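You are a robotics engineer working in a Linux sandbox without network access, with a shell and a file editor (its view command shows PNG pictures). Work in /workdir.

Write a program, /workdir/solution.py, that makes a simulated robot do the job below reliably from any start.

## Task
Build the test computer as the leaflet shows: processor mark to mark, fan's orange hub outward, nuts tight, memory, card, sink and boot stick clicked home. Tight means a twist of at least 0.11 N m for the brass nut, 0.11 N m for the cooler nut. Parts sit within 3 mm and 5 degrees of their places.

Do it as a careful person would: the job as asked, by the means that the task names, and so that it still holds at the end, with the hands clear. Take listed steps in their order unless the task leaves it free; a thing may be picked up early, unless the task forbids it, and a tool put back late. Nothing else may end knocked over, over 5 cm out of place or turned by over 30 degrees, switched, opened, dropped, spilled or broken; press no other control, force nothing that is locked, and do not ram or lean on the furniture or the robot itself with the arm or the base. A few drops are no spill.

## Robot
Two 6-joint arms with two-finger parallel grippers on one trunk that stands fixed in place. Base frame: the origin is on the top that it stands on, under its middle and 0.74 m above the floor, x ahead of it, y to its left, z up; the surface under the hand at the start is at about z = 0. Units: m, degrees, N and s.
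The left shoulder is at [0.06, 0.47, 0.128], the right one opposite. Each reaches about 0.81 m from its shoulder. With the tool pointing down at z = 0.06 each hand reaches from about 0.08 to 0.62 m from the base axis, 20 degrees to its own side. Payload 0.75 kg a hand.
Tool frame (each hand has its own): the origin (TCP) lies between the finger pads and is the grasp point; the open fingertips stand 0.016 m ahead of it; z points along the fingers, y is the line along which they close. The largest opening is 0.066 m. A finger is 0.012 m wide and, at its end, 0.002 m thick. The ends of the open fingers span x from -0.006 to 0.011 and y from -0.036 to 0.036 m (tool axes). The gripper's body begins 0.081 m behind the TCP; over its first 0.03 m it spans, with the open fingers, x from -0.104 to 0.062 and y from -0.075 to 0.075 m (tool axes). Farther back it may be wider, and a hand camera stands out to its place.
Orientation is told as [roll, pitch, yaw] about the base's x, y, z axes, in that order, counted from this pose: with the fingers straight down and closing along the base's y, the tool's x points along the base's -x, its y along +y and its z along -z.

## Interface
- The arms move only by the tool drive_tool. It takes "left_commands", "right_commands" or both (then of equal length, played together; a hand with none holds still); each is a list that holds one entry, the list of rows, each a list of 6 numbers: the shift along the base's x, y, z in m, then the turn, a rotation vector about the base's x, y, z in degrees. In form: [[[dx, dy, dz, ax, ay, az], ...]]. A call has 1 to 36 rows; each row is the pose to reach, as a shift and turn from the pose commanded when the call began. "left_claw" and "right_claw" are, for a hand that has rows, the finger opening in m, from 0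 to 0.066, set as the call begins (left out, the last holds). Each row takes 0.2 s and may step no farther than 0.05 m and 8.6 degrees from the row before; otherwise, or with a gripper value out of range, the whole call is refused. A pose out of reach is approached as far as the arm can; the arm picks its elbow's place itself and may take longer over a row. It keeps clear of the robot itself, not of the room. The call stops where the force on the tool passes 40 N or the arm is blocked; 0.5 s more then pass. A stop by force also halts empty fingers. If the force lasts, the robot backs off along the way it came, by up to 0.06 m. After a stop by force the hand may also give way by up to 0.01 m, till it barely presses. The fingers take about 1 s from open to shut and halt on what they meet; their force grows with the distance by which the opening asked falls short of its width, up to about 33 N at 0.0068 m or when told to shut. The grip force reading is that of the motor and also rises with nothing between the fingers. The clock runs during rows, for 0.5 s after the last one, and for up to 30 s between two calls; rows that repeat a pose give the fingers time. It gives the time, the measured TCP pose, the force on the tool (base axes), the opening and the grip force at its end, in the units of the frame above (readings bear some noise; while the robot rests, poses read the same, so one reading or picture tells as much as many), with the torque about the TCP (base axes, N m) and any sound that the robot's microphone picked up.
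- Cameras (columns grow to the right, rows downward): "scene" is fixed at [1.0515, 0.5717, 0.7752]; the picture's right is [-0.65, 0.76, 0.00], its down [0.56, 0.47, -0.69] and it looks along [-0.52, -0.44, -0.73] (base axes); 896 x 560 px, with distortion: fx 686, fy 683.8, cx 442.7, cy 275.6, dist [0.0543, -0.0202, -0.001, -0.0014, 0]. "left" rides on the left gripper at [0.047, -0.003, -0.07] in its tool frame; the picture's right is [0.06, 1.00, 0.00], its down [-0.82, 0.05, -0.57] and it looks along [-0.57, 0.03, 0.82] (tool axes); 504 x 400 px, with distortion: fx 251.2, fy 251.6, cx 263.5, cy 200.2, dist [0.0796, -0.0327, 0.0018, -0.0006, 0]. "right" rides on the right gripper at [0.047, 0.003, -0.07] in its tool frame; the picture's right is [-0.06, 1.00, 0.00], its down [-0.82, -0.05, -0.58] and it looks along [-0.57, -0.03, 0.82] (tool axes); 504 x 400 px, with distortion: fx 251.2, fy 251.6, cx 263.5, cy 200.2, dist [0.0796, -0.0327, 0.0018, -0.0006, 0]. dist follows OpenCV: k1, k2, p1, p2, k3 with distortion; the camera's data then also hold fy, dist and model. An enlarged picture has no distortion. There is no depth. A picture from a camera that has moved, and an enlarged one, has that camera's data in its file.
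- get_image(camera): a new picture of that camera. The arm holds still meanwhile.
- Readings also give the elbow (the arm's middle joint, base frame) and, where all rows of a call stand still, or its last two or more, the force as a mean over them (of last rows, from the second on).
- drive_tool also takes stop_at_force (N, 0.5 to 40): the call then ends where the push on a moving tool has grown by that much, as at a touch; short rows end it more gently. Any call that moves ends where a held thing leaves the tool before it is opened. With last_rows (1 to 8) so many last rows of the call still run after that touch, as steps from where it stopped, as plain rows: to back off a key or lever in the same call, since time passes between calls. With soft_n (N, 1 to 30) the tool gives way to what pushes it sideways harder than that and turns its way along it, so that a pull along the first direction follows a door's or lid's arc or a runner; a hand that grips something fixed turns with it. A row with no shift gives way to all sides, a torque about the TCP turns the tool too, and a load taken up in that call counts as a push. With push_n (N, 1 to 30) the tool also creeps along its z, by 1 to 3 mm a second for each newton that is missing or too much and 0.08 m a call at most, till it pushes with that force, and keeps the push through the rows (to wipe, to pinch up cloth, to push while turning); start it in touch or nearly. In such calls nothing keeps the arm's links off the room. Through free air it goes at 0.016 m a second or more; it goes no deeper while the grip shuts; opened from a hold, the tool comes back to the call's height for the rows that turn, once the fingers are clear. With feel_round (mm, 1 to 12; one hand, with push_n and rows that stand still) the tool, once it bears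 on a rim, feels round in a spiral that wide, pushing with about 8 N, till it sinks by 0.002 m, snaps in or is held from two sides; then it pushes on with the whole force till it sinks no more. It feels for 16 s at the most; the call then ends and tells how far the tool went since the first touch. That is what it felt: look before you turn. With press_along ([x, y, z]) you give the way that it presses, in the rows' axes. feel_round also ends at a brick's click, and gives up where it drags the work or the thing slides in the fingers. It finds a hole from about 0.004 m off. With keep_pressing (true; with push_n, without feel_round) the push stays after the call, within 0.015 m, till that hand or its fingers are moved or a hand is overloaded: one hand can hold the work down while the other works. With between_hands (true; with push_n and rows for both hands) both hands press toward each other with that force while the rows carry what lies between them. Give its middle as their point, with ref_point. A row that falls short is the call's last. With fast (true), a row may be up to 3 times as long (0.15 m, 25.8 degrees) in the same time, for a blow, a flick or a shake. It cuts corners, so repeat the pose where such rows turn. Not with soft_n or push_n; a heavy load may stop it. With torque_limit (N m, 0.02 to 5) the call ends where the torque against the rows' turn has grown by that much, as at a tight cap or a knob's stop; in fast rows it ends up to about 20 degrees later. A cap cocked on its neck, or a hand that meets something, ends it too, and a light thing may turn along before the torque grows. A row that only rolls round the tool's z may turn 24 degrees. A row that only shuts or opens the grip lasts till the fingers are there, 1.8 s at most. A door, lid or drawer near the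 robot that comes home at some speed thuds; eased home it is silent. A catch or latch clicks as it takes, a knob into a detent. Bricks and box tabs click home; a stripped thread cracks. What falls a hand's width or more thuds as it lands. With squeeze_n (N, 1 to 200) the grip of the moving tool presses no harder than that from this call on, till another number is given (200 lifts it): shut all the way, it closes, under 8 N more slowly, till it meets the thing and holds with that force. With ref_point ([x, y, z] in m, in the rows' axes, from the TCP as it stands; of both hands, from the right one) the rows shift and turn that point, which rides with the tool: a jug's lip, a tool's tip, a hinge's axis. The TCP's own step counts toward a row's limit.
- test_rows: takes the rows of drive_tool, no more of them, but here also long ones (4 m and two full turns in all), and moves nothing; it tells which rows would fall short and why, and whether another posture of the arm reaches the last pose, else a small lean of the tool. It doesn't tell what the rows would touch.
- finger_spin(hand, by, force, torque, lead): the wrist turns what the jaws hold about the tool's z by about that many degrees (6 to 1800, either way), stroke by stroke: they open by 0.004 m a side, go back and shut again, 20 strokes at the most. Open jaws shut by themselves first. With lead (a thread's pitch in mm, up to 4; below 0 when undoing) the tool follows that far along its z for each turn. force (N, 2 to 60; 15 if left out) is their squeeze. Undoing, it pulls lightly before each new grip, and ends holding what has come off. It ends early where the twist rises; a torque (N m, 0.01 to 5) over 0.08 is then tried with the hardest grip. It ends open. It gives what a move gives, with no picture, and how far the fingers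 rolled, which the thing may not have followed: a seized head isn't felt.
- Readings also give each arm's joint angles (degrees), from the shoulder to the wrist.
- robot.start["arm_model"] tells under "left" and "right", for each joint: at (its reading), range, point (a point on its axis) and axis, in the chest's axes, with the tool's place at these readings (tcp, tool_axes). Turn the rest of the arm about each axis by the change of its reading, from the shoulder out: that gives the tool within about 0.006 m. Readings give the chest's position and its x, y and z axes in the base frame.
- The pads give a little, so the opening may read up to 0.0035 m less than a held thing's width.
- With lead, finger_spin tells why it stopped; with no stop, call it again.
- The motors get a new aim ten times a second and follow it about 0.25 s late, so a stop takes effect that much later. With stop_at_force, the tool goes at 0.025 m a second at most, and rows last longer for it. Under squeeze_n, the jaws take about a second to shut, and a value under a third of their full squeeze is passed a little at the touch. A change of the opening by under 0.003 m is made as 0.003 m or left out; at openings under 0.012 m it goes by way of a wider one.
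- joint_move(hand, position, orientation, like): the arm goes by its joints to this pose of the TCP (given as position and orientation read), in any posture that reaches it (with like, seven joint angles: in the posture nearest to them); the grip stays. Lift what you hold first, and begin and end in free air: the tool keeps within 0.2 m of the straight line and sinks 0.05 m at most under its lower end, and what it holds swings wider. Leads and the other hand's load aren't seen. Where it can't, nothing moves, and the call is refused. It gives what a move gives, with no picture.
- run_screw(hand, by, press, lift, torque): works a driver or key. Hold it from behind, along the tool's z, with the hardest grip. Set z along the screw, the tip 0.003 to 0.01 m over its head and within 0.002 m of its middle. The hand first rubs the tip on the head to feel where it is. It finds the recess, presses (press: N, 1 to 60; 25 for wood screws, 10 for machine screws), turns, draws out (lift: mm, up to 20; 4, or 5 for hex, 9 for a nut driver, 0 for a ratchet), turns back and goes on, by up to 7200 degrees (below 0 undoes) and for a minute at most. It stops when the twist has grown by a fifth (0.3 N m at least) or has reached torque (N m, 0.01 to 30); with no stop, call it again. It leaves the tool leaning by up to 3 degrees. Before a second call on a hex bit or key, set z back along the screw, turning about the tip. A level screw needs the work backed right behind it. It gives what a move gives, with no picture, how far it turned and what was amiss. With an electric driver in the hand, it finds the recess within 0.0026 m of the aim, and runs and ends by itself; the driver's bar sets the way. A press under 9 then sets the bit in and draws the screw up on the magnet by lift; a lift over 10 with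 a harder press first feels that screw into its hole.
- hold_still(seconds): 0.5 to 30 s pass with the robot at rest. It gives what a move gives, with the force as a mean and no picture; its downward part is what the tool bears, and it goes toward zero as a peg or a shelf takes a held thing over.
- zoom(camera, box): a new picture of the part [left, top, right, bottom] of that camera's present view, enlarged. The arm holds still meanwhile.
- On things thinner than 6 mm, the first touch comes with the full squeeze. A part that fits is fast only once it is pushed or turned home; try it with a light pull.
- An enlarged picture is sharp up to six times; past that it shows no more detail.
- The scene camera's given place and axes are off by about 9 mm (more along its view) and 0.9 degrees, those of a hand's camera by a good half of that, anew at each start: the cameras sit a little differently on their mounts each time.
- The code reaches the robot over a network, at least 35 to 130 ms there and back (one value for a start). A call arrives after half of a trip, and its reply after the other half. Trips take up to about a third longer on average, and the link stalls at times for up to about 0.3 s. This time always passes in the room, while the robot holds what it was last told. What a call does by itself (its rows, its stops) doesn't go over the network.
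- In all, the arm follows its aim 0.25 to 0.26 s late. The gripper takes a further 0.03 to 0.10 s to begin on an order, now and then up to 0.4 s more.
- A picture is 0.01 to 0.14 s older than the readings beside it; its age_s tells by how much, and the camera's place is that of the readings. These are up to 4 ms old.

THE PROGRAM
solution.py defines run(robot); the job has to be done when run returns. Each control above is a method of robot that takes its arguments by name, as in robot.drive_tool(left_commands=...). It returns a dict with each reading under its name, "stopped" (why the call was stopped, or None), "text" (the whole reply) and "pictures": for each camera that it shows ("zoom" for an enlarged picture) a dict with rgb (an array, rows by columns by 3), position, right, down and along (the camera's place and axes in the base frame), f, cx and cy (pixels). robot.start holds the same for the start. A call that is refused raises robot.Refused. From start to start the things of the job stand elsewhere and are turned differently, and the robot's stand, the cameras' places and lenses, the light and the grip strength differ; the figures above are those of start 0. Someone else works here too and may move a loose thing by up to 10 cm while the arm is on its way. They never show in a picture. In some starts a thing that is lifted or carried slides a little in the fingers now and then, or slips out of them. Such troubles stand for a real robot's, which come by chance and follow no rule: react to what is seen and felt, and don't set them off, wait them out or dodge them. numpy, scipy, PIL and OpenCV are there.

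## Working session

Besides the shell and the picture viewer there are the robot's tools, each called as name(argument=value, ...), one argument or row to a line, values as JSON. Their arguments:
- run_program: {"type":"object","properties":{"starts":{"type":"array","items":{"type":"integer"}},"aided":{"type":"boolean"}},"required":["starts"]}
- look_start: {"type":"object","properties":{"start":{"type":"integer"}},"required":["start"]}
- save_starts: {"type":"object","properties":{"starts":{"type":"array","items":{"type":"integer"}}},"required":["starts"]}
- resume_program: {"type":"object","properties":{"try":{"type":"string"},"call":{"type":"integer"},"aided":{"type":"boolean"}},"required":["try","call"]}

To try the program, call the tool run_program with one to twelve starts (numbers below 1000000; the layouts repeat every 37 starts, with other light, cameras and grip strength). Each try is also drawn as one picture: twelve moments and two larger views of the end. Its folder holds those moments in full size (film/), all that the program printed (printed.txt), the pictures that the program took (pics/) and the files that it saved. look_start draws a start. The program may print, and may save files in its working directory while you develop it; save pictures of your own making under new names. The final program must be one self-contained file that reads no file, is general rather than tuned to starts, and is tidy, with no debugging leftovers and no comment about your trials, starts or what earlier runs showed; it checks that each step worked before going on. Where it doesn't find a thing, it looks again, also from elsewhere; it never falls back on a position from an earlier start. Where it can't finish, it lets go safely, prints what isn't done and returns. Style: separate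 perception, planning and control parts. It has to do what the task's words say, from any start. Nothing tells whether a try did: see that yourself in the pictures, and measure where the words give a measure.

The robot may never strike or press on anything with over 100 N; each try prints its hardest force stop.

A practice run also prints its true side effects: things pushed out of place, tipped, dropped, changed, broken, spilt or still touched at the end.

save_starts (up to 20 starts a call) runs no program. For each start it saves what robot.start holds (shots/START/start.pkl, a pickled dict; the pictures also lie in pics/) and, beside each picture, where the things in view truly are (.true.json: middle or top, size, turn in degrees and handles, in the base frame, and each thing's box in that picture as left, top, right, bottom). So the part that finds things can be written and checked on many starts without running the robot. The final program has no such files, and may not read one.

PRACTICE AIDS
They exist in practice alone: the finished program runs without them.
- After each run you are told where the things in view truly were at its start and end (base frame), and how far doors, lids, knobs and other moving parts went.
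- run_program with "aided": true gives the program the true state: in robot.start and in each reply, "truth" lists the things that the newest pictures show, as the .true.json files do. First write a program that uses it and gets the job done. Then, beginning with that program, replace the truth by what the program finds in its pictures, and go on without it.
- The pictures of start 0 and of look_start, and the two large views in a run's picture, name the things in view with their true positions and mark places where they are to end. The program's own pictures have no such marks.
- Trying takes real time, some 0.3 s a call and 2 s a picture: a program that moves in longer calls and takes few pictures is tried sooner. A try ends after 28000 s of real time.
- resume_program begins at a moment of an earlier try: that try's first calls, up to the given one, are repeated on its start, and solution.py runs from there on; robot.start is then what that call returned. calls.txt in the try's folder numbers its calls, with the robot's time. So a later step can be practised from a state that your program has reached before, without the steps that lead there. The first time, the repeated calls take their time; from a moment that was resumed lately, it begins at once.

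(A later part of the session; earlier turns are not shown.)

```bash
cd /workdir; cat dev/src.py; cat src/j_job.py
```

```text
import glob,os,sys,time,pickle,json
for f in sorted(glob.glob('/workdir/src/*.py')): exec(compile(open(f).read(),f,'exec'))
from lib import load_pic, save
np.set_printoptions(precision=2,suppress=True,linewidth=190)
def start(n): return pickle.load(open(f'/workdir/shots/{n}/start.pkl','rb'))
def tile(ims,cols):
    h=max(i.shape[0] for i in ims); w=max(i.shape[1] for i in ims); rows=-(-len(ims)//cols)
    out=np.zeros((h*rows,w*cols,3),np.uint8)
    for k,i in enumerate(ims): out[k//cols*h:k//cols*h+i.shape[0],k%cols*w:k%cols*w+i.shape[1]]=i
    return out
def draw(v,bodies,others=[],col=(255,0,255),im=None,spacing=5):
    im=v.rgb.copy() if im is None else im
    o=outline(v,bodies,others,spacing,limit=20000)
    for p in v.project(o.points)[0]: cv2.circle(im,(int(round(p[0]*16)),int(round(p[1]*16))),8,col,-1,cv2.LINE_AA,4)
    return im
def wire(v,bodies,col=(0,255,0),im=None):
    im=v.rgb.copy() if im is None else im
    for sh,T in bodies:
        for s in sh.solids:
            p,d=v.project(carry(T,s.corners*MM))
            if d.min()>.01: cv2.polylines(im,[cv2.convexHull((p*16).astype(np.int32))],True,col,1,cv2.LINE_AA,4)
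    return im
NOTED=[]; EYES=[None]; OUT=[sys.stdout]; REC=[None]
def log(*a): print(*([f'[{REC[0].n} {REC[0].t:.0f}]'] if REC[0] else []),*[np.round(x,2) if isinstance(x,(float,np.floating)) else x for x in a],file=OUT[0],flush=True)
def note(kind,*a):
    """dev log: writes a line and, for fits, keeps an overlay"""
    if kind in('measure','fingers'):
        v,root,things,F,seen=a; cam=getattr(v.camera,'label','?'); k=len(NOTED); NOTED.append(1)
        log(f'   #{k} {cam} {getattr(root,"name","fingers")}: {"ok" if seen else "NO"} s={F.support:.2f} n={F.count} z={F.surprise:.1f}',np.round(F.step[:3]/MM,1),np.round(F.step[3:]/DEG,1))
        if things and REC[0]:
            keep=v.pose; v.pose=inverse(F.change)@keep
            im=draw(v,[t.body for t in things],[(s,inverse(F.change)@T) for s,T in EYES[0].occluders(v,things)],spacing=6); v.pose=keep
            cv2.imwrite(f'ov/{k:03d}.jpg',im[...,::-1],[1,85])
    else: log(kind,*a)
class Rec:
    def __init__(s,robot):
        s.r=robot; s.start=robot.start; s.Refused=robot.Refused; s.n=0; s.t=robot.start['t']; REC[0]=s; OUT[0]=open('log.txt','w'); os.makedirs('ov',exist_ok=True)
        s.f=open('log.pkl','wb'); pickle.dump(('start',{},robot.start),s.f); s.snap=None
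    def __getattr__(s,n):
        def f(**k):
            S=s.snap() if s.snap and n=='zoom' else None
            r=getattr(s.r,n)(**k); s.n+=1; s.t=r.get('t',s.t); rr=dict(r); rr['pictures']={c:{**p,'rgb':cv2.imencode('.jpg',p['rgb'],[1,95])[1]} for c,p in (r.get('pictures') or {}).items()}; rr['snap']=S
            pickle.dump((n,k,rr),s.f); s.f.flush()
            if r.get('stopped'): log('   STOPPED',r['stopped'])
            extra=[l for l in r['text'].split('\n') if not l.startswith(('t:','left_','right_','chest','left joints','right joints'))]
            if extra and n not in('zoom','get_image'): log('   TEXT',' | '.join(extra)[:300])
            return r
        return f
def loadlog(run,decode=True):
    L=[]
    with open(f'/workdir/runs/{run}/log.pkl','rb') as f:
        try:
            while 1: L.append(pickle.load(f))
        except EOFError: pass
    if len(L)==1: L=L[0]
    for n,k,r in L[1:]:
        for p in r['pictures'].values():
            if decode: p['rgb']=cv2.imdecode(p['rgb'],1)
    return L
def ovs(run,ks,cols=3,name='ov'):
    ims=[cv2.imread(f'/workdir/runs/{run}/ov/{k:03d}.jpg')[...,::-1] for k in ks]
    ims=[np.ascontiguousarray(i[:,130:-130] if i.shape[1]>600 else cv2.resize(i,(636,500),interpolation=cv2.INTER_CUBIC)) for i in ims]
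    for i,k in zip(ims,ks): cv2.putText(i,str(k),(5,20),0,.7,(255,255,0),2)
    save(tile(ims,cols),name)
def label(w,eyes):
    w.scene.label='scene'; EYES[0]=eyes
    for h,a in w.arms.items(): a.camera.label=h
def dump(w,hands,name='state.pkl'):
    """picklable snapshot of the estimate"""
    idx={id(n):i for i,n in enumerate(w.estimate.nodes)}
    S=dict(cov=w.estimate.covariance.copy(),nodes=[{k:(idx.get(id(v)) if k=='parent' else v) for k,v in vars(n).items() if k in('parent','local','joints','offsets','known','moved','haunts')} for n in w.estimate.nodes],
           hands={x.name:{k:v for k,v in vars(x).items() if k in('learnt','unsure','load','held_width','command','exact')} for x in hands.values()},open={h:a.opening for h,a in w.arms.items()})
    if name: pickle.dump(S,open(name,'wb'))
    return pickle.loads(pickle.dumps(S))
def restore(w,hands,S):
    w.estimate.covariance=S['cov'].copy()
    for n,d in zip(w.estimate.nodes,S['nodes']):
        for k,v in d.items(): setattr(n,k,(None if v is None else w.estimate.nodes[v]) if k=='parent' else v)
        if 'joints' in d: n.place(n.joints)
    for x in hands.values(): vars(x).update(S['hands'][x.name])
    for h,a in w.arms.items(): a.opening=S['open'][h]

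def from_truth(w,n):
    """dev only: put scattered parts where the saved truth has them"""
    T=json.load(open(f'/workdir/shots/{n%37}/pics/000_scene.true.json'))['things']; F=next(t for t in T if t['name']=='test frame')
    lay=inverse(at(F['centre'][0]*1e3,F['centre'][1]*1e3,0,F['yaw']-90))
    for nm,parts in(('cooler fan',[w.fan]),('tower cooler',[w.cooler]),('chipset sink',[w.sink]),('brass nut',w.brass_nuts),('cooler nut',w.cooler_nuts)):
        for t,p in zip([t for t in T if t['name']==nm],parts):
            P=lay@at(t['centre'][0]*1e3,t['centre'][1]*1e3,t['foot_top_z'][0]*1e3,0 if 'nut' in nm else t['yaw']-90)
            if np.linalg.norm(P[:2,3]-p.local[:2,3])>.008 and nm!='tower cooler' or np.linalg.norm(P[:2,3]-p.local[:2,3])>.02: p.local=P; p.moved=True; w.estimate.loosen(p,spread((1.5,1.5,.3),(.3,.3,1)))
def begin(robot):
    """dev: wrap the robot"""
    robot=Rec(robot); n=int(os.getcwd().split('start')[-1])
    J=Job(robot); label(J.world,J.eyes); robot.snap=lambda:dump(J.world,J.skills.hands,None)
    return robot,n,J
def dd(a,b): return np.round(np.r_[difference(a,b)]/np.repeat([MM,DEG],3),1)
# ======================================================================================
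# The job, step by step as the leaflet shows it
# ======================================================================================

ATTEMPTS = 8


@dataclass(eq=False)
class Step:
    """A seat and the parts of which any one may go into it."""
    title: str
    parts: list
    seat: Seat


def leaflet_steps(world):
    frame, board = world.frame, world.board
    return ([Step("main board", [board], Seat(frame, at(0, -42, 25.6)))]
            + [Step("brass nut on the board", world.brass_nuts, Seat(frame, at(*spot, 25.6))) for spot in BOARD_STUDS]
            + [Step("coin cell", [world.coin], Seat(board, at(83, -5, 1.7))),
               Step("chipset sink", [world.sink], Seat(board, at(79, 45, 1.5))),
               Step("processor", [world.processor], Seat(board, at(20, 0, 2.75))),
               Step("contact frame", [world.contact_frame], Seat(board, at(20, 0, 0))),
               Step("tower cooler", [world.cooler], Seat(board, at(20, 0, 7.4)))]
            + [Step("cooler nut", world.cooler_nuts, Seat(board, at(*spot, 18.4))) for spot in COOLER_STUDS]
            + [Step("fan", [world.fan], Seat(world.cooler, at(0, -33, 27)))]
            + [Step("memory stick", [stick], Seat(board, at(*MEMORY_SLOTS[slot], 2.7))) for stick, slot in zip(world.memory, (2, 0))]
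            + [Step("video card", [world.card], Seat(board, at(-80, 20, 2.8))),
               Step("brass nut on the post", world.brass_nuts, Seat(frame, at(*POST, 139.6))),
               Step("boot stick", [world.boot_stick], Seat(board, at(83, -45.5, 3.7)))]
            + [Step("slim drive", [drive], Seat(frame, at(*bay, 16.3))) for drive, bay in zip(world.drives, BAYS)])


class Job:
    def __init__(self, robot):
        self.robot, self.world = robot, World(robot.start)
        self.eyes = Eyes(robot, self.world)
        self.skills = Skills(robot, self.world, self.eyes)
        self.steps = leaflet_steps(self.world)
        self.estimate = self.world.estimate
        self.seated, self.done, self.oriented, self.pressed = {}, [], set(), []

    def calibrate(self):
        """Find the trays from the scene camera, then learn each arm's errors from its own camera's views of them."""
        world, eyes, skills = self.world, self.eyes, self.skills
        pictures = self.robot.start["pictures"]
        views = (eyes.view("scene") if attempt else View(pictures["scene"], world.scene) for attempt in range(4))
        if not any(eyes.measure(view, world.table, eyes.fixtures(), effort=4 + 6 * attempt) for attempt, view in enumerate(views)):
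            raise Trouble("the trays aren't seen")
        for arm in world.arms.values():
            eyes.measure_fingers(View(pictures[arm.name], arm.camera), arm, 2)
        for arm in world.arms.values():
            skills.rest(arm)
        for corners in BENCH_HALVES[:2]:
            eyes.measure(eyes.view("scene", corners), world.table, eyes.fixtures())
        for part in world.parts:
            if part.kind.size > 0.05:
                part.known = eyes.inspect("scene", part, None, World.RESTING, least=0.52)[1]
        for arm in world.arms.values():
            for x, y, distance in ((0.05, 0.33, 0.3), (0.08, 0.2, 0.24)):
                point = np.array([x, y * arm.side, 0])
                if skills.look_at(point, distance, arms=[arm]):
                    view = eyes.view(arm.name)
                    eyes.measure_fingers(view, arm)
                    eyes.measure(view, world.table, eyes.fixtures(), effort=3)
                    eyes.spot(arm.name, view, world.unknown, point, 0.25)

    def survey(self):
        """Find the parts that aren't in their holders, and pull the frame within easy reach."""
        world, skills = self.world, self.skills
        self.calibrate()
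        for part in world.unknown:
            try:
                part.known or skills.search(part, [2.0])
            except Missing as missing:
                print(missing)
        note("SURVEY", [(part.name, dd(at(), part.pose)) for part in world.parts if part.moved or not part.known])
        drag = plan_drag(world)
        if drag:
            skills.drag_frame(*drag)

    def lose(self, part):
        """Forget where a part is, but for a hint at where to look first."""
        part.haunts.append(part.pose)
        self.estimate.attach(part, self.world.table, part.pose, ASTRAY)
        self.seated.pop(part, None)
        self.oriented.discard(part)
        part.known = False

    def choose(self, step):
        """Of the parts that fit a seat, the one that is easiest to bring there."""
        def cost(part):
            try:
                return plan_route(self.world, part, step.seat).cost if part.known else 1000
            except Trouble:
                return 500

        spare = [part for part in step.parts if part not in self.seated]
        return spare[0] if len(spare) == 1 else min(spare, key=cost)

    def orient(self, part):
        if len(part.kind.twins) > 1 and part not in self.oriented:
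            self.skills.orient(part)
            self.oriented.add(part)

    def bring(self, part, seat):
        """Carry a part to its seat, by way of the other hand or of a place to stand if need be. Tells the last stance."""
        world, skills = self.world, self.skills
        for _ in range(10):
            if not world.holder(part) and lies_flat(part):
                skills.stand_up(part)
                self.oriented.discard(part)
                continue
            self.orient(part)
            try:
                route = plan_route(world, part, seat)
            except NoRoute:
                if world.holder(part):
                    skills.put_aside(part)
                    raise
                skills.take(part, plan_pick(world, part))
                continue
            note("ROUTE", part.name, [(s.arm.name[0], round(s.cost), round(np.degrees(np.arccos(-s.tool[2, 2]))) if s.place is not None else 0) for s in route.stances], route.in_air)
            stances = route.stances
            if not world.holder(part):
                skills.take(part, stances[0])
                if skills.has_slid(part, stances[0]):
                    continue
            if len(stances) == 2:
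                return stances[1]
            if not route.in_air:
                skills.park(part, stances[1])
                continue
            skills.pass_over(part, stances[1], stances[2])
            if len(stances) == 4 and not skills.has_slid(part, stances[3]):
                return stances[3]
        raise Trouble(f"the {part.name} doesn't get nearer to its place")

    def nearest_seat(self, part, seat):
        """Of the ways in which a part may sit in a seat, the one nearest to how it lies."""
        turn = max(part.kind.alike, key=lambda turn: np.trace(inverse(seat.pose @ turn) @ part.pose))
        return Seat(seat.base, seat.local @ turn)

    def lies_in(self, part, seat):
        move, turn = difference(self.nearest_seat(part, seat).pose, part.pose)
        return np.linalg.norm(move[:2]) < 2 * MM and move[2] < 0.4 * (part.kind.mouth + 1.5 * part.kind.snug) * MM and (
            np.linalg.norm(turn[:2] if part.kind.screws else turn) < (10 if part.kind is COIN else 4) * DEG)

    def place(self, part, seat):
        """Put a part into its seat and click it home if it is of that kind."""
        world, skills, kind = self.world, self.skills, part.kind
        height = kind.snug * MM
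        self.orient(part)
        if not world.holder(part) and self.lies_in(part, seat):
            seat, clicked, sits = self.nearest_seat(part, seat), False, True
            self.estimate.attach(part, seat.base, raised(height)(seat.local), LET_GO)
        else:
            stance = self.bring(part, seat)
            seat = Seat(seat.base, inverse(seat.base.pose) @ stance.place)
            clicked = skills.set_in(part, seat, stance)
            sits = clicked or skills.review(stance.arm.name, part, seat, height)
        near = np.linalg.norm(skills.offset(part, seat)) < height + 4 * MM
        if not clicked and not kind.screws and sits == kind.clicks and near:
            stance = plan_press(world, part)
            clicked = skills.press(part, stance, 56 if sits else 8)
            sits = clicked or skills.review(stance.arm.name, part, seat, height)
            self.pressed.append(part)
        silent = kind.clicks and self.pressed.count(part) > 1 and clearance(part, seat) < 0.5 * height + 0.5 * MM
        if not sits or kind.clicks and not clicked and not silent:
            raise Trouble(f"the {part.name} isn't home")
        skills.note_seated(part, seat, height * kind.screws)
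        self.seated[part] = seat

    def tighten(self, nut):
        """Turn a nut until it is felt to be tight and seen to be down."""
        skills, seat = self.skills, self.seated[nut]
        for attempt in range(3):
            stance, angle = plan_stroke(self.world, nut, seat)
            note("STROKE", stance.arm.name, angle / DEG, np.degrees(np.arccos(-stance.tool[2, 2])))
            tight = skills.screw(nut, seat, stance, angle)
            skills.review(stance.arm.name, nut, seat, 0)
            offset = skills.offset(nut, seat)
            if np.linalg.norm(offset[:2]) > 3 * MM or offset[2] > nut.kind.mouth * MM - MM:
                raise Missing(f"the {nut.name} isn't on its stud")
            down = offset[2] < (1.0 + 0.4 * tight) * MM
            skills.note_seated(nut, seat, 0 if down else offset[2])
            if down and (tight or attempt):
                return
        raise Trouble(f"the {nut.name} doesn't come tight")

    def carry_out(self, step):
        """Do one step, and try again from how things then stand whenever it goes wrong."""
        part = self.choose(step)
        for attempt in range(ATTEMPTS):
            try:
                if not part.known:
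                    self.skills.search(part, [0.17, 2.0], fallen=attempt > 0)
                if part not in self.seated:
                    self.place(part, step.seat)
                if part.kind.screws:
                    self.tighten(part)
                self.done.append(step)
                return
            except Trouble as trouble:
                print(f"{step.title}: {trouble}")
                note("TROUBLE", repr(trouble))
                self.skills.withdraw()
                if not self.skills.holds(part) and (part not in self.seated or isinstance(trouble, Missing)):
                    self.lose(part)
                    self.eyes.find_frame()
        raise Trouble(f"giving up on the {step.title}")

    def finish(self):
        """Put down what is still held, take the hands away and tell what isn't done."""
        for arm in self.world.arms.values():
            try:
                for part in filter(self.skills.holds, self.world.family(arm.tool)):
                    self.skills.put_aside(part)
                self.skills.rest(arm)
            except Trouble as trouble:
                print(trouble)
        left = [step.title for step in self.steps if step not in self.done]
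        print("Not done: " + ", ".join(left) if left else "The test computer is built.")

    def run(self):
        try:
            self.survey()
            for step in self.steps:
                self.carry_out(step)
        except Trouble as trouble:
            print(trouble)
        finally:
            self.finish()


def run(robot):
    Job(robot).run()
```

```bash
cd /workdir; cat src/i_skills.py
```

```text
# ======================================================================================
# Control: finding, taking, passing, setting in, pressing and screwing
# ======================================================================================

GRIPPED = spread((0.7, 0.4, 0.7), (1.2, 2.0, 1.2))
SLIPPED = spread((0.4, 0.1, 0.4), (0.3, 1.0, 0.3))
SLID = spread((4, 0.3, 4), (1, 7, 1))
SWUNG = spread((10, 0.3, 10), (1, 22, 1))
LET_GO = spread(0.8, 1.2)
SEATED = spread((0.4, 0.4, 0.15), (0.15, 0.15, 0.4))
THREAD_PITCH = 0.7 * MM
TIGHT_TWIST = 0.08
BENCH_HALVES = [box((-300, 215), ys, (0, 60), None).corners * MM for ys in ((150, 540), (-520, -150), (-180, 180))]
LOOKOUTS = np.array([(x, y, 0) for x in (-230, -90, 40, 150) for y in range(-480, 481, 160) if x > -200 or abs(y) > 300]) * MM


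class Missing(Trouble):
    """A part isn't where it was thought to be."""


def weights_for(kind, height=1.0):
    """How much the shifts and turns of a part matter as it is set in."""
    half = (kind.shape.high - kind.shape.low) / 2
    tilts = np.maximum(0.5 * half[1::-1], 0.036 + 0.6 * kind.mouth * MM)
    return np.r_[1, 1, height, tilts, 0.008 if len(kind.alike) > 4 else np.clip(half[:2].max(), 0.022, 0.075)]


def clearance(part, seat):
    """How high a part stands above its seat, at the highest corner of its foot."""
    corners = part.shape.corners
    foot = [part.kind.middle] if len(part.kind.alike) > 4 else corners[corners[:, 2] < part.kind.middle[2]]
    return (carry(part.pose, np.array(foot)) - carry(seat.pose, np.array(foot)))[:, 2].max()


class Skills:
    def __init__(self, robot, world, eyes):
        self.world, self.eyes, self.estimate = world, eyes, world.estimate
        self.hands = {arm: Hand(robot, world, arm) for arm in world.arms.values()}

    def rest(self, arm):
        if np.linalg.norm(arm.tool.pose[:3, 3] - rest_pose(arm)[:3, 3]) > 0.03:
            self.hands[arm].travel(rest_pose(arm))

    def use(self, arm):
        """An arm's hand, once the other arm has made room."""
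        self.rest(self.world.other(arm))
        return self.hands[arm]

    def withdraw(self):
        """Lift the hands off whatever they were at."""
        for hand in self.hands.values():
            with suppress(Trouble):
                if hand.tool[2, 3] < 0.17:
                    hand.slide(raised(0.02)(hand.tool))
                hand.get_clear(0, 12 * MM)

    def holds(self, part):
        arm = self.world.holder(part)
        return arm is not None and self.hands[arm].held_width is not None

    def look_at(self, point, distance, bearing=None, arms=None):
        """Bring a free hand's camera to bear on a point. Tells the hand's name, or None if none gets there."""
        free = [arm for arm in arms or self.hands if self.hands[arm].held_width is None]
        for arm in sorted(free, key=lambda arm: np.linalg.norm(arm.shoulder.pose[:3, 3] - point)):
            tool = lookout(self.world, arm, point, distance, bearing)
            if tool is not None:
                self.use(arm).travel(tool, WIDEST)
                return arm.name
        return None

    def views(self, near, reach):
        """Views of the bench within reach of a point: first the scene camera's, then the hands', the nearest first."""
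        def nearest(points):
            return sorted(points, key=lambda point: np.linalg.norm(np.reshape(point, (-1, 3)).mean(axis=0) - near))

        for arm in self.hands:
            self.rest(arm)
        local = reach < 0.3
        for corners in [near + reach * box((-1, 1), (-1, 1), (0, 0.3), None).corners] if local else nearest(BENCH_HALVES):
            yield "scene", self.eyes.view("scene", corners)
        around = [near + 0.06 * way for way in (0 * X, X, -X, Y, -Y)]
        for point in around if local else nearest(LOOKOUTS):
            camera = self.look_at(point, 0.27)
            if camera:
                yield camera, self.eyes.view(camera)

    def examine(self, part):
        """Look at a part from several sides to learn just how it lies. Tells whether it is really there."""
        sights = [self.eyes.sight_of("scene", part)]
        for side in (1, -1):
            camera = self.look_at(part.middle, 0.14 + 1.2 * part.kind.size, unit(0.2 * X + 0.5 * side * Y - Z))
            if camera:
                sights.insert(0, self.eyes.sight_of(camera, part))
        return self.eyes.locate(part, sights)

    def search(self, part, reaches, fallen=False):
        """Find a part ever farther round the place where it was last, and others of unknown place on the way."""
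        near, last, ruled_out = part.middle * [1, 1, 0], part.pose, []
        for reach in reaches:
            for camera, view in self.views(near, reach):
                self.eyes.measure(view, self.world.table, self.eyes.fixtures(), effort=2)
                self.eyes.spot(camera, view, [part] if fallen else self.world.unknown, near, reach, fallen, ruled_out)
                if part.known and (not fallen or self.examine(part)):
                    return
                if part.known:
                    ruled_out.append(part.middle)
                    part.known, part.local = False, last
        raise Missing(f"the {part.name} isn't found")

    def orient(self, part):
        """Settle by its colours which way round a part lies whose outline doesn't tell."""
        if self.eyes.tell_apart("scene", part):
            return
        slant = 0.8 if part.shape.high[2] > 0.05 else 0.1
        for side, distance in ((1, 0.19), (-1, 0.19), (1, 0.25), (-1, 0.25)):
            camera = self.look_at(part.middle, distance, unit(side * slant * part.pose[:3, 1] - 0.6 * Z))
            if camera and self.eyes.tell_apart(camera, part):
                return
        print(f"It isn't clear which way round the {part.name} lies.")

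    def in_hand(self, part, doubt):
        """A covariance given at the pads and in the tool's axes, as one of a held part's errors."""
        tool = inverse(part.local)
        return restated(doubt, tool[:3, :3], carry(tool, PAD))

    def tool_for(self, part, place):
        return place @ inverse(part.local)

    def grip(self, hand, part, stance):
        """Shut the fingers on a part. They centre it and square it."""
        before, opening = hand.arm.opening, hand.shut()
        note("grip", part.name, opening / MM, stance.width / MM, hand.reply[hand.name + "_grip_force"])
        if not max(stance.width - 4 * MM, MM) < opening < stance.width + 4 * MM:
            hand.open(before)
            hand.slide(backed(hand.tool, 0.03) if self.world.holder(part) else raised(0.03)(hand.tool))
            raise Missing(f"the fingers missed the {part.name}")
        off = inverse(hand.tool) @ part.pose @ stance.grasp
        step = np.r_[carry(off, PAD) - PAD, rotvec(off)] * [1, 0, 1, 0, 1, 0]
        self.estimate.attach(part, hand.arm.tool, motion(step, PAD) @ inverse(stance.grasp), spread(0, 0))
        self.estimate.loosen(part, self.in_hand(part, GRIPPED))
        hand.load, hand.held_width, part.moved = part.kind.weight, min(opening, stance.width), True

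    def check_held(self, hand, part):
        """See how a part sits in the hand, even if it has slid or swung. One that the fingers hide counts as unmoved."""
        before = part.local
        for camera, slack, effort in ((hand.name, SLIPPED, 2), (hand.name, SLID, 3), ("scene", SLID, 3),
                                      (hand.name, SWUNG, 8), ("scene", SWUNG, 8)):
            if slack is SWUNG:
                hand.shut()
            if self.eyes.inspect(camera, part, None, self.in_hand(part, slack), effort=effort, least=0.45 + 0.007 * effort)[1]:
                if gap(PAD[None], [(part.shape, part.local)], 0.01) < 6 * MM or part.kind is CONTACT_FRAME:
                    return
                self.estimate.attach(part, part.parent, before, spread(0, 0))
                self.estimate.loosen(part, self.in_hand(part, GRIPPED))
        note("UNSEEN in hand", part.name)

    def has_slid(self, part, stance):
        """Whether a part sits in the hand so far from the planned grasp that the plan no longer holds."""
        move, turn = difference(stance.grasp @ shift(PAD), inverse(part.local) @ shift(PAD))
        return np.linalg.norm(move) > 3.5 * MM or np.linalg.norm(turn) > 7 * DEG

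    def straddle(self, hand, part, stance, opening):
        """Bring the open fingers round a part from above. Tips that are to end close over the ground feel for it."""
        grasp, top = inverse(part.pose) @ stance.tool, carry(part.pose, part.shape.corners)[:, 2].max()
        rise = min(max(top - carry(stance.tool, PAD)[2], 0), 0.025) + 8 * MM
        hand.travel(raised(rise + 13 * MM)(stance.tool), opening)
        for attempt in range(3):
            if not self.eyes.confirm(hand.name, part):
                raise Missing(f"the {part.name} isn't where it was")
            target = part.pose @ grasp
            tips = carry(target, np.r_[TIP + Y * opening / 2, TIP - Y * opening / 2])
            grounded = gap(tips - 1.7 * MM * Z, self.world.bodies([part]), MM) < 0
            hand.settle(raised(rise)(target), 1.2 * MM, weights=EVEN * [1, 1, 0.4, 1, 1, 1])
            hand.nudge(raised(MM * (1 + grounded))(target), wary=True)
            if hand.miss(target)[2] > -5.5 * MM:
                left = hand.settle(raised(MM * grounded)(target), 0.6 * MM, carry(target, PAD), tries=3, wary=True)
                if grounded:
                    hand.nudge(raised(-MM)(target), push=-1.5 * Z)
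                note("at grasp", left / MM, grounded, hand.miss(target)[:3] / MM, hand.force)
                if hand.miss(target)[2] > -(2.2 + 0.5 * attempt) * MM:
                    return
            note("BLOCKED", hand.miss(target)[:3] / MM, hand.force)
            hand.nudge(raised(rise + 10 * MM)(target))
        raise Missing(f"the fingers don't get round the {part.name}")

    def take(self, part, stance):
        hand = self.use(stance.arm)
        self.straddle(hand, part, stance, roomy_opening(self.world, part, stance))
        part.haunts.append(part.pose)
        self.grip(hand, part, stance)
        hand.slide(raised(0.03)(hand.tool))
        self.check_held(hand, part)
        note("taken", hand.force, hand.arm.opening / MM, dd(inverse(stance.grasp), part.local))

    def stand_up(self, part):
        """Turn a part that lies on its broad side onto a narrow one, from where the fingers can take it."""
        swing = (plan_rearing if part.kind is CARD else plan_tipping)(self.world, part)
        note("SWING", swing.arm.name, swing.cost, dd(at(), swing.before), dd(at(), swing.after), swing.tools[0][:3, 2], swing.tools[-1][:3, 2])
        hand, start = self.use(swing.arm), inverse(swing.before) @ swing.tools[0]
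        if part.kind is CARD:
            self.straddle(hand, part, Stance(swing.arm, start, 0, swing.before, 0), opened(0, 8 * MM))
            hand.shut()
        else:
            hand.travel(raised(0.03)(swing.tools[0]), 0)
            if not self.eyes.confirm(hand.name, part):
                raise Missing(f"the {part.name} isn't where it was")
            hand.settle(part.pose @ start, 0.8 * MM, wary=True)
        change = part.pose @ inverse(swing.before)
        tools, after = change @ swing.tools, change @ swing.after
        part.haunts += [part.pose, after]
        hand.follow(hand.arm.joints_for(tools[1:])[0], longest=10 * MM, shortest=5 * MM, free=False)
        hand.nudge(tools[-1], push=-Z)
        note("swung", hand.miss(tools[-1])[:3] / MM, hand.force, hand.arm.opening / MM)
        self.estimate.attach(part, self.world.table, after, ASTRAY)
        self.part_with(hand, part, opened(0, 12 * MM) if part.kind is CARD else 0)
        if not self.examine(part):
            raise Missing(f"the {part.name} doesn't stand")

    def pass_over(self, part, giving, taking):
        """One hand holds a part out and the other takes it."""
        giver, taker = self.use(giving.arm), self.hands[taking.arm]
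        giver.travel(self.tool_for(part, giving.place))
        self.check_held(giver, part)
        taker.travel(backed(part.pose @ taking.grasp, 0.04), opened(taking.width, TAKING))
        for distance in (0.02, 0.0):
            self.eyes.inspect(taker.name, part, None, effort=2)
            target = backed(part.pose @ taking.grasp, distance)
            left = taker.settle(target, 0.8 * MM, carry(target, PAD), tries=4)
            note("meet", left / MM, taker.force, giver.force)
        self.grip(taker, part, taking)
        giver.open(opened(giving.width, LEAVING))
        giver.slide(backed(giver.tool, 0.05))
        self.check_held(taker, part)
        note("passed", dd(inverse(taking.grasp), part.local))

    def offset(self, part, seat):
        """How far a part's foot is from its seat."""
        return part.pose[:3, 3] - seat.pose[:3, 3]

    def sight(self, hand, part, seat, cameras=2, slack=SLIPPED):
        """Look from the hand and from the scene camera how a held part stands to its seat."""
        self.estimate.loosen(self.world.frame, JOSTLED)
        self.estimate.loosen(part, self.in_hand(part, slack))
        seen = np.array([self.eyes.inspect(camera, part, seat.base, places=[seat.pose], effort=1 if slack is SLIPPED else 3)
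                         for camera in (hand.name, "scene")[:cameras]])
        if not seen[:, 1].any():
            self.check_held(hand, part)
        note("sight", seen.ravel() * 1, dd(seat.pose, part.pose))
        return seen[:, 0].any()

    def lower(self, hand, part, seat, height, force, aside=np.zeros(3), sideways=0.0):
        """Go down to a height above the seat, or press with a force on what is met before. Tells the offset reached."""
        target = self.tool_for(part, shift(aside + Z * height) @ seat.pose)
        focus = carry(part.pose, np.array(part.kind.focus) * MM)
        hand.nudge(target, focus, weights_for(part.kind), unit(aside) * sideways - Z * force)
        note("lower", height / MM, force, aside[:2] / MM, sideways, dd(seat.pose, part.pose), hand.force)
        return self.offset(part, seat)

    def hover(self, hand, part, seat, height, aside=np.zeros(3), tolerance=0.5 * MM):
        place = shift(aside + Z * height) @ seat.pose
        focus = carry(place, np.array(part.kind.focus) * MM)
        return hand.settle(self.tool_for(part, place), tolerance, focus, weights_for(part.kind, 0.3), 3)

    def part_with(self, hand, part, opening):
        """Open the fingers and lift them clear of a part."""
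        hand.open(opening)
        above = carry(part.pose, part.shape.corners)[:, 2].max() - carry(hand.tool, TIP)[:, 2].min()
        hand.slide(raised(np.clip(above + 0.012, 0.028, 0.05))(hand.tool))

    def let_go(self, hand, part, base, width):
        stance = Stance(hand.arm, inverse(part.local), width, part.pose, 0)
        self.estimate.attach(part, base, inverse(base.pose) @ part.pose, LET_GO)
        self.part_with(hand, part, roomy_opening(self.world, part, stance))

    def set_down(self, part, stance, base, height=14 * MM):
        """Leave a held part on something for a while."""
        hand, seat = self.use(stance.arm), Seat(base, inverse(base.pose) @ stance.place)
        hand.travel(self.tool_for(part, raised(height)(seat.pose)))
        self.sight(hand, part, seat, 1)
        self.hover(hand, part, seat, height - 11 * MM, tolerance=MM)
        part.haunts.append(seat.pose)
        for _ in range(3):
            if self.lower(hand, part, seat, -0.5 * MM, 1.5)[2] < 1.5 * MM:
                break
        self.let_go(hand, part, base, stance.width)
        if seat.local[2, 2] > 0.99:
            self.estimate.attach(part, base, upright(part.local, seat.local), LET_GO)

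    def park(self, part, stance):
        world = self.world
        base = world.board if world.board.parent is world.frame else world.frame
        self.set_down(part, stance, world.table if abs(stance.place[1, 3]) > TRAY_Y[0] * MM else base)

    def put_aside(self, part):
        """Put a held part back into its holder, or lay it on the bare table."""
        self.set_down(part, plan_aside(self.world, part), self.world.table, 0.035)

    def rub(self, hand, part, seat, reach, slack):
        """Press a part lightly on its seat and push it this way and that. Tells whether it drops in or is held from all sides."""
        mouth, spots = part.kind.mouth * MM, []
        offset = self.offset(part, seat)
        for turn in (0, 180, 90, 270, 45, 225, 135, 315):
            way = rot(Z * turn * DEG) @ seat.pose[:3, 0]
            for sideways in (1.0, 2.5):
                offset = self.lower(hand, part, seat, offset[2] - 1.5 * MM, 3, reach * way, sideways)
                if np.linalg.norm(offset[:2]) > 4 * MM:
                    return False
                if offset[2] < mouth - 3.5 * MM:
                    return np.linalg.norm(offset[:2]) < 2.5 * MM
                if offset @ way > 0.7 * reach:
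                    break
            spots.append(offset[:2])
            if len(spots) >= 4 and np.ptp(spots[-4:], axis=0).max() < 1.4 * MM:
                return offset[2] < 0.4 * mouth + 0.6 * part.kind.snug * MM + slack
        return False

    def enter(self, hand, part, seat):
        """Feel a held part into the mouth of its seat, with a fresh look before each new try."""
        mouth = part.kind.mouth * MM
        for attempt in range(6):
            if attempt:
                hand.nudge(self.tool_for(part, raised(mouth + 4 * MM)(seat.pose)))
                self.sight(hand, part, seat, slack=SLID if attempt % 2 == 0 else 4 * SLIPPED)
            left = self.hover(hand, part, seat, mouth + 2 * MM)
            note("enter", attempt, left / MM)
            offset = self.lower(hand, part, seat, max(mouth - 5 * MM, -MM), 2)
            if offset[2] < mouth - 3.5 * MM and np.linalg.norm(offset[:2]) < 2.5 * MM:
                return
            if self.rub(hand, part, seat, (1.2 + 0.4 * attempt) * MM, (0.3 + 0.25 * attempt) * MM):
                return
        raise Trouble(f"the {part.name} doesn't go into its place")

    def approach(self, hand, part, seat):
        """Bring a held part close over its seat, and see how the two stand to each other."""
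        mouth, aside = part.kind.mouth * MM, seat.pose[:3, :3] @ part.kind.aside * MM
        for _ in range(3):
            hand.travel(self.tool_for(part, shift(aside + Z * (mouth + 14 * MM)) @ seat.pose))
            if self.sight(hand, part, seat):
                self.hover(hand, part, seat, mouth + 4 * MM, aside / 3, MM)
                self.sight(hand, part, seat)
                return
            self.eyes.find_frame()
        raise Trouble(f"the place for the {part.name} isn't seen")

    def set_in(self, part, seat, stance):
        """Put a held part into its seat and let go of it. Tells whether it clicked."""
        hand, kind = self.use(stance.arm), part.kind
        bottom = max(kind.let_go, kind.snug) * MM
        self.approach(hand, part, seat)
        part.haunts.append(raised(kind.snug * MM)(seat.pose))
        hand.heard = ""
        for attempt in range(3):
            self.enter(hand, part, seat)
            for force in (2, 3, 5):
                if self.offset(part, seat)[2] > bottom + 4 * MM:
                    self.lower(hand, part, seat, bottom + 2 * MM, force)
            for force in (0,) if kind.let_go else (4, 6):
                if self.lower(hand, part, seat, bottom - 0.5 * MM, force)[2] < bottom + MM:
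                    break
            clicked = kind.clicks and self.push_home(hand, part.pose[:3, 3])
            if clicked or self.offset(part, seat)[2] < bottom + (1.2 + 0.7 * attempt + 0.5 * kind.let_go) * MM:
                self.let_go(hand, part, seat.base, stance.width)
                return clicked
            note("STUCK", dd(seat.pose, part.pose))
            hand.nudge(self.tool_for(part, raised((kind.mouth + 4) * MM)(seat.pose)))
            self.sight(hand, part, seat, slack=SLID)
        raise Trouble(f"the {part.name} sticks in its place")

    def review(self, camera, part, seat, height):
        """Look how a part sits that has been let go, and tell whether it is in its seat, at a height above it."""
        expected = raised(height)(seat.local)
        self.estimate.attach(part, seat.base, expected, restated(spread(1.2, 1.8), np.eye(3), part.kind.middle))
        self.estimate.loosen(self.world.frame, JOSTLED)
        seen = [self.eyes.inspect(name, part, seat.base, effort=2)[1] for name in (camera, "scene")]
        if not any(seen) and not self.eyes.confirm(camera, part, ASTRAY):
            raise Missing(f"the {part.name} isn't seen in its place")
        most = min(0.65 * (part.kind.mouth * MM - height) + 0.3 * MM, 3.5 * MM)
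        sits = np.linalg.norm(self.offset(part, seat)[:2]) < 2.8 * MM and clearance(part, seat) - height < most
        note("REVIEW", part.name, seen, sits, height / MM, clearance(part, seat) / MM, dd(seat.pose, part.pose))
        return sits

    def note_seated(self, part, seat, height=0.0):
        """From now on take a part to sit squarely in its seat, within the seat's play."""
        play = np.clip(part.local[:3, 3] - seat.local[:3, 3], -0.5 * MM, 0.5 * MM) * [1, 1, 0]
        self.estimate.attach(part, seat.base, shift(play + Z * height) @ seat.local, SEATED)

    def push_home(self, hand, point, most=48):
        """Push straight down ever harder until a click is heard, or the hand sinks because something slides."""
        start = hand.tool
        for force in range(8, most + 1, 4):
            if hand.heard_click or start[2, 3] - hand.tool[2, 3] > 7 * MM:
                break
            hand.nudge(raised(hand.tool[2, 3] - start[2, 3] - MM)(start), point, push=-Z * force)
            note("push", force, dd(start, hand.tool), hand.force)
        return hand.heard_click

    def press(self, part, stance, most=48):
        """Press on a part with the tips of the shut fingers. Tells whether it clicked."""
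        hand = self.use(stance.arm)
        hand.travel(raised(14 * MM)(stance.tool), 0)
        self.eyes.confirm(hand.name, part)
        target = part.pose @ stance.grasp
        hand.settle(raised(2.5 * MM)(target), 0.6 * MM)
        hand.heard = ""
        hand.nudge(raised(-MM)(target), push=-3 * Z)
        clicked = self.push_home(hand, carry(hand.tool, PAD), most)
        hand.ease()
        hand.slide(raised(0.025)(hand.tool))
        return clicked

    def screw(self, nut, seat, stance, angle):
        """Run a nut down its stud stroke by stroke, and go on until the hardest grip slips on it."""
        hand, turned = self.use(stance.arm), inverse(seat.pose) @ stance.place
        first, feed = self.offset(nut, seat)[2], THREAD_PITCH * angle / (360 * DEG)
        last = max(3, int(np.ceil(200 * DEG / angle)))

        def place(height):
            self.estimate.attach(nut, seat.base, raised(max(height, 0))(seat.local @ turned), SEATED)

        place(0)
        opening = roomy_opening(self.world, nut, replace(stance, place=nut.pose), self.arc(nut, stance, angle))
        opening = min(opening, opened(stance.width, 4 * MM))
        place(first)
        self.straddle(hand, nut, replace(stance, place=nut.pose), opening)
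        twists, tight = [], False
        for height in np.arange(first - feed, -3.5 * THREAD_PITCH, -feed):
            place(height + feed)
            twists.append(self.stroke(hand, nut, stance, angle, height < THREAD_PITCH))
            if hand.arm.opening < stance.width - 4 * MM:
                self.part_with(hand, nut, opening)
                raise Missing(f"the {nut.name} isn't on its stud")
            free = np.median(twists[:max(int(0.7 * first / feed), 2)]) if first > 2 * THREAD_PITCH else hand.free_twist
            note("stroke", height / MM, twists[-1], hand.force, hand.arm.opening / MM)
            tight = height < -0.4 * THREAD_PITCH and np.median(twists[-last:]) - free > TIGHT_TWIST
            place(height)
            if tight:
                break
            hand.follow(hand.arm.joints_for(self.arc(nut, stance, angle)[::-1])[0], opening, shortest=44 * MM, before=2)
            if len(twists) % (2 * last) == 0 and self.eyes.confirm(hand.name, nut, SEATED):
                note("NUT", height / MM, dd(seat.pose, nut.pose))
        hand.free_twist = free
        self.part_with(hand, nut, opening)
        note("TWIST", tight, free, opening / MM, np.array(twists[-2 * last:]) - free)
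        return tight

    def arc(self, nut, stance, angle):
        tools = [nut.pose @ pose(rot(-Z * turn)) @ stance.grasp for turn in np.linspace(0, angle, int(angle / (7 * DEG)) + 2)]
        return np.array(tools)

    def stroke(self, hand, nut, stance, angle, late):
        """Grip and turn clockwise; tells the twist on the tool at the end."""
        path = hand.arm.joints_for(raised(-0.7 * MM)(self.arc(nut, stance, angle)))[0]
        hand.follow(path, 0, shortest=44 * MM, free=False, before=1, after=2 if late else 0)
        return hand.twist

    def drag_frame(self, stance, move):
        """Pull the frame over the table by one of its standoffs."""
        hand, frame = self.use(stance.arm), self.world.frame
        hand.travel(raised(0.025)(stance.tool), opened(stance.width, 2 * TAKING))
        self.eyes.measure(self.eyes.view(hand.name), frame, slack=JOSTLED)
        target = frame.pose @ stance.grasp
        hand.settle(target, MM)
        hand.shut()
        start = hand.tool[:3, 3]
        hand.haul(shift(move) @ hand.tool)
        frame.local, frame.moved = shift((hand.tool[:3, 3] - start) * [1, 1, 0]) @ frame.local, True
        hand.open(opened(stance.width, 2 * TAKING))
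        hand.slide(raised(0.04)(hand.tool))
        self.estimate.loosen(frame, restated(spread((2, 2, 0.05), (0.02, 0.02, 2)), np.eye(3), carry(stance.grasp, PAD)))
        for camera in ("scene", hand.name):
            self.eyes.measure(self.eyes.view(camera, carry(frame.pose, frame.shape.corners)), frame, effort=3)
        note("frame", dd(at(), frame.local))
```

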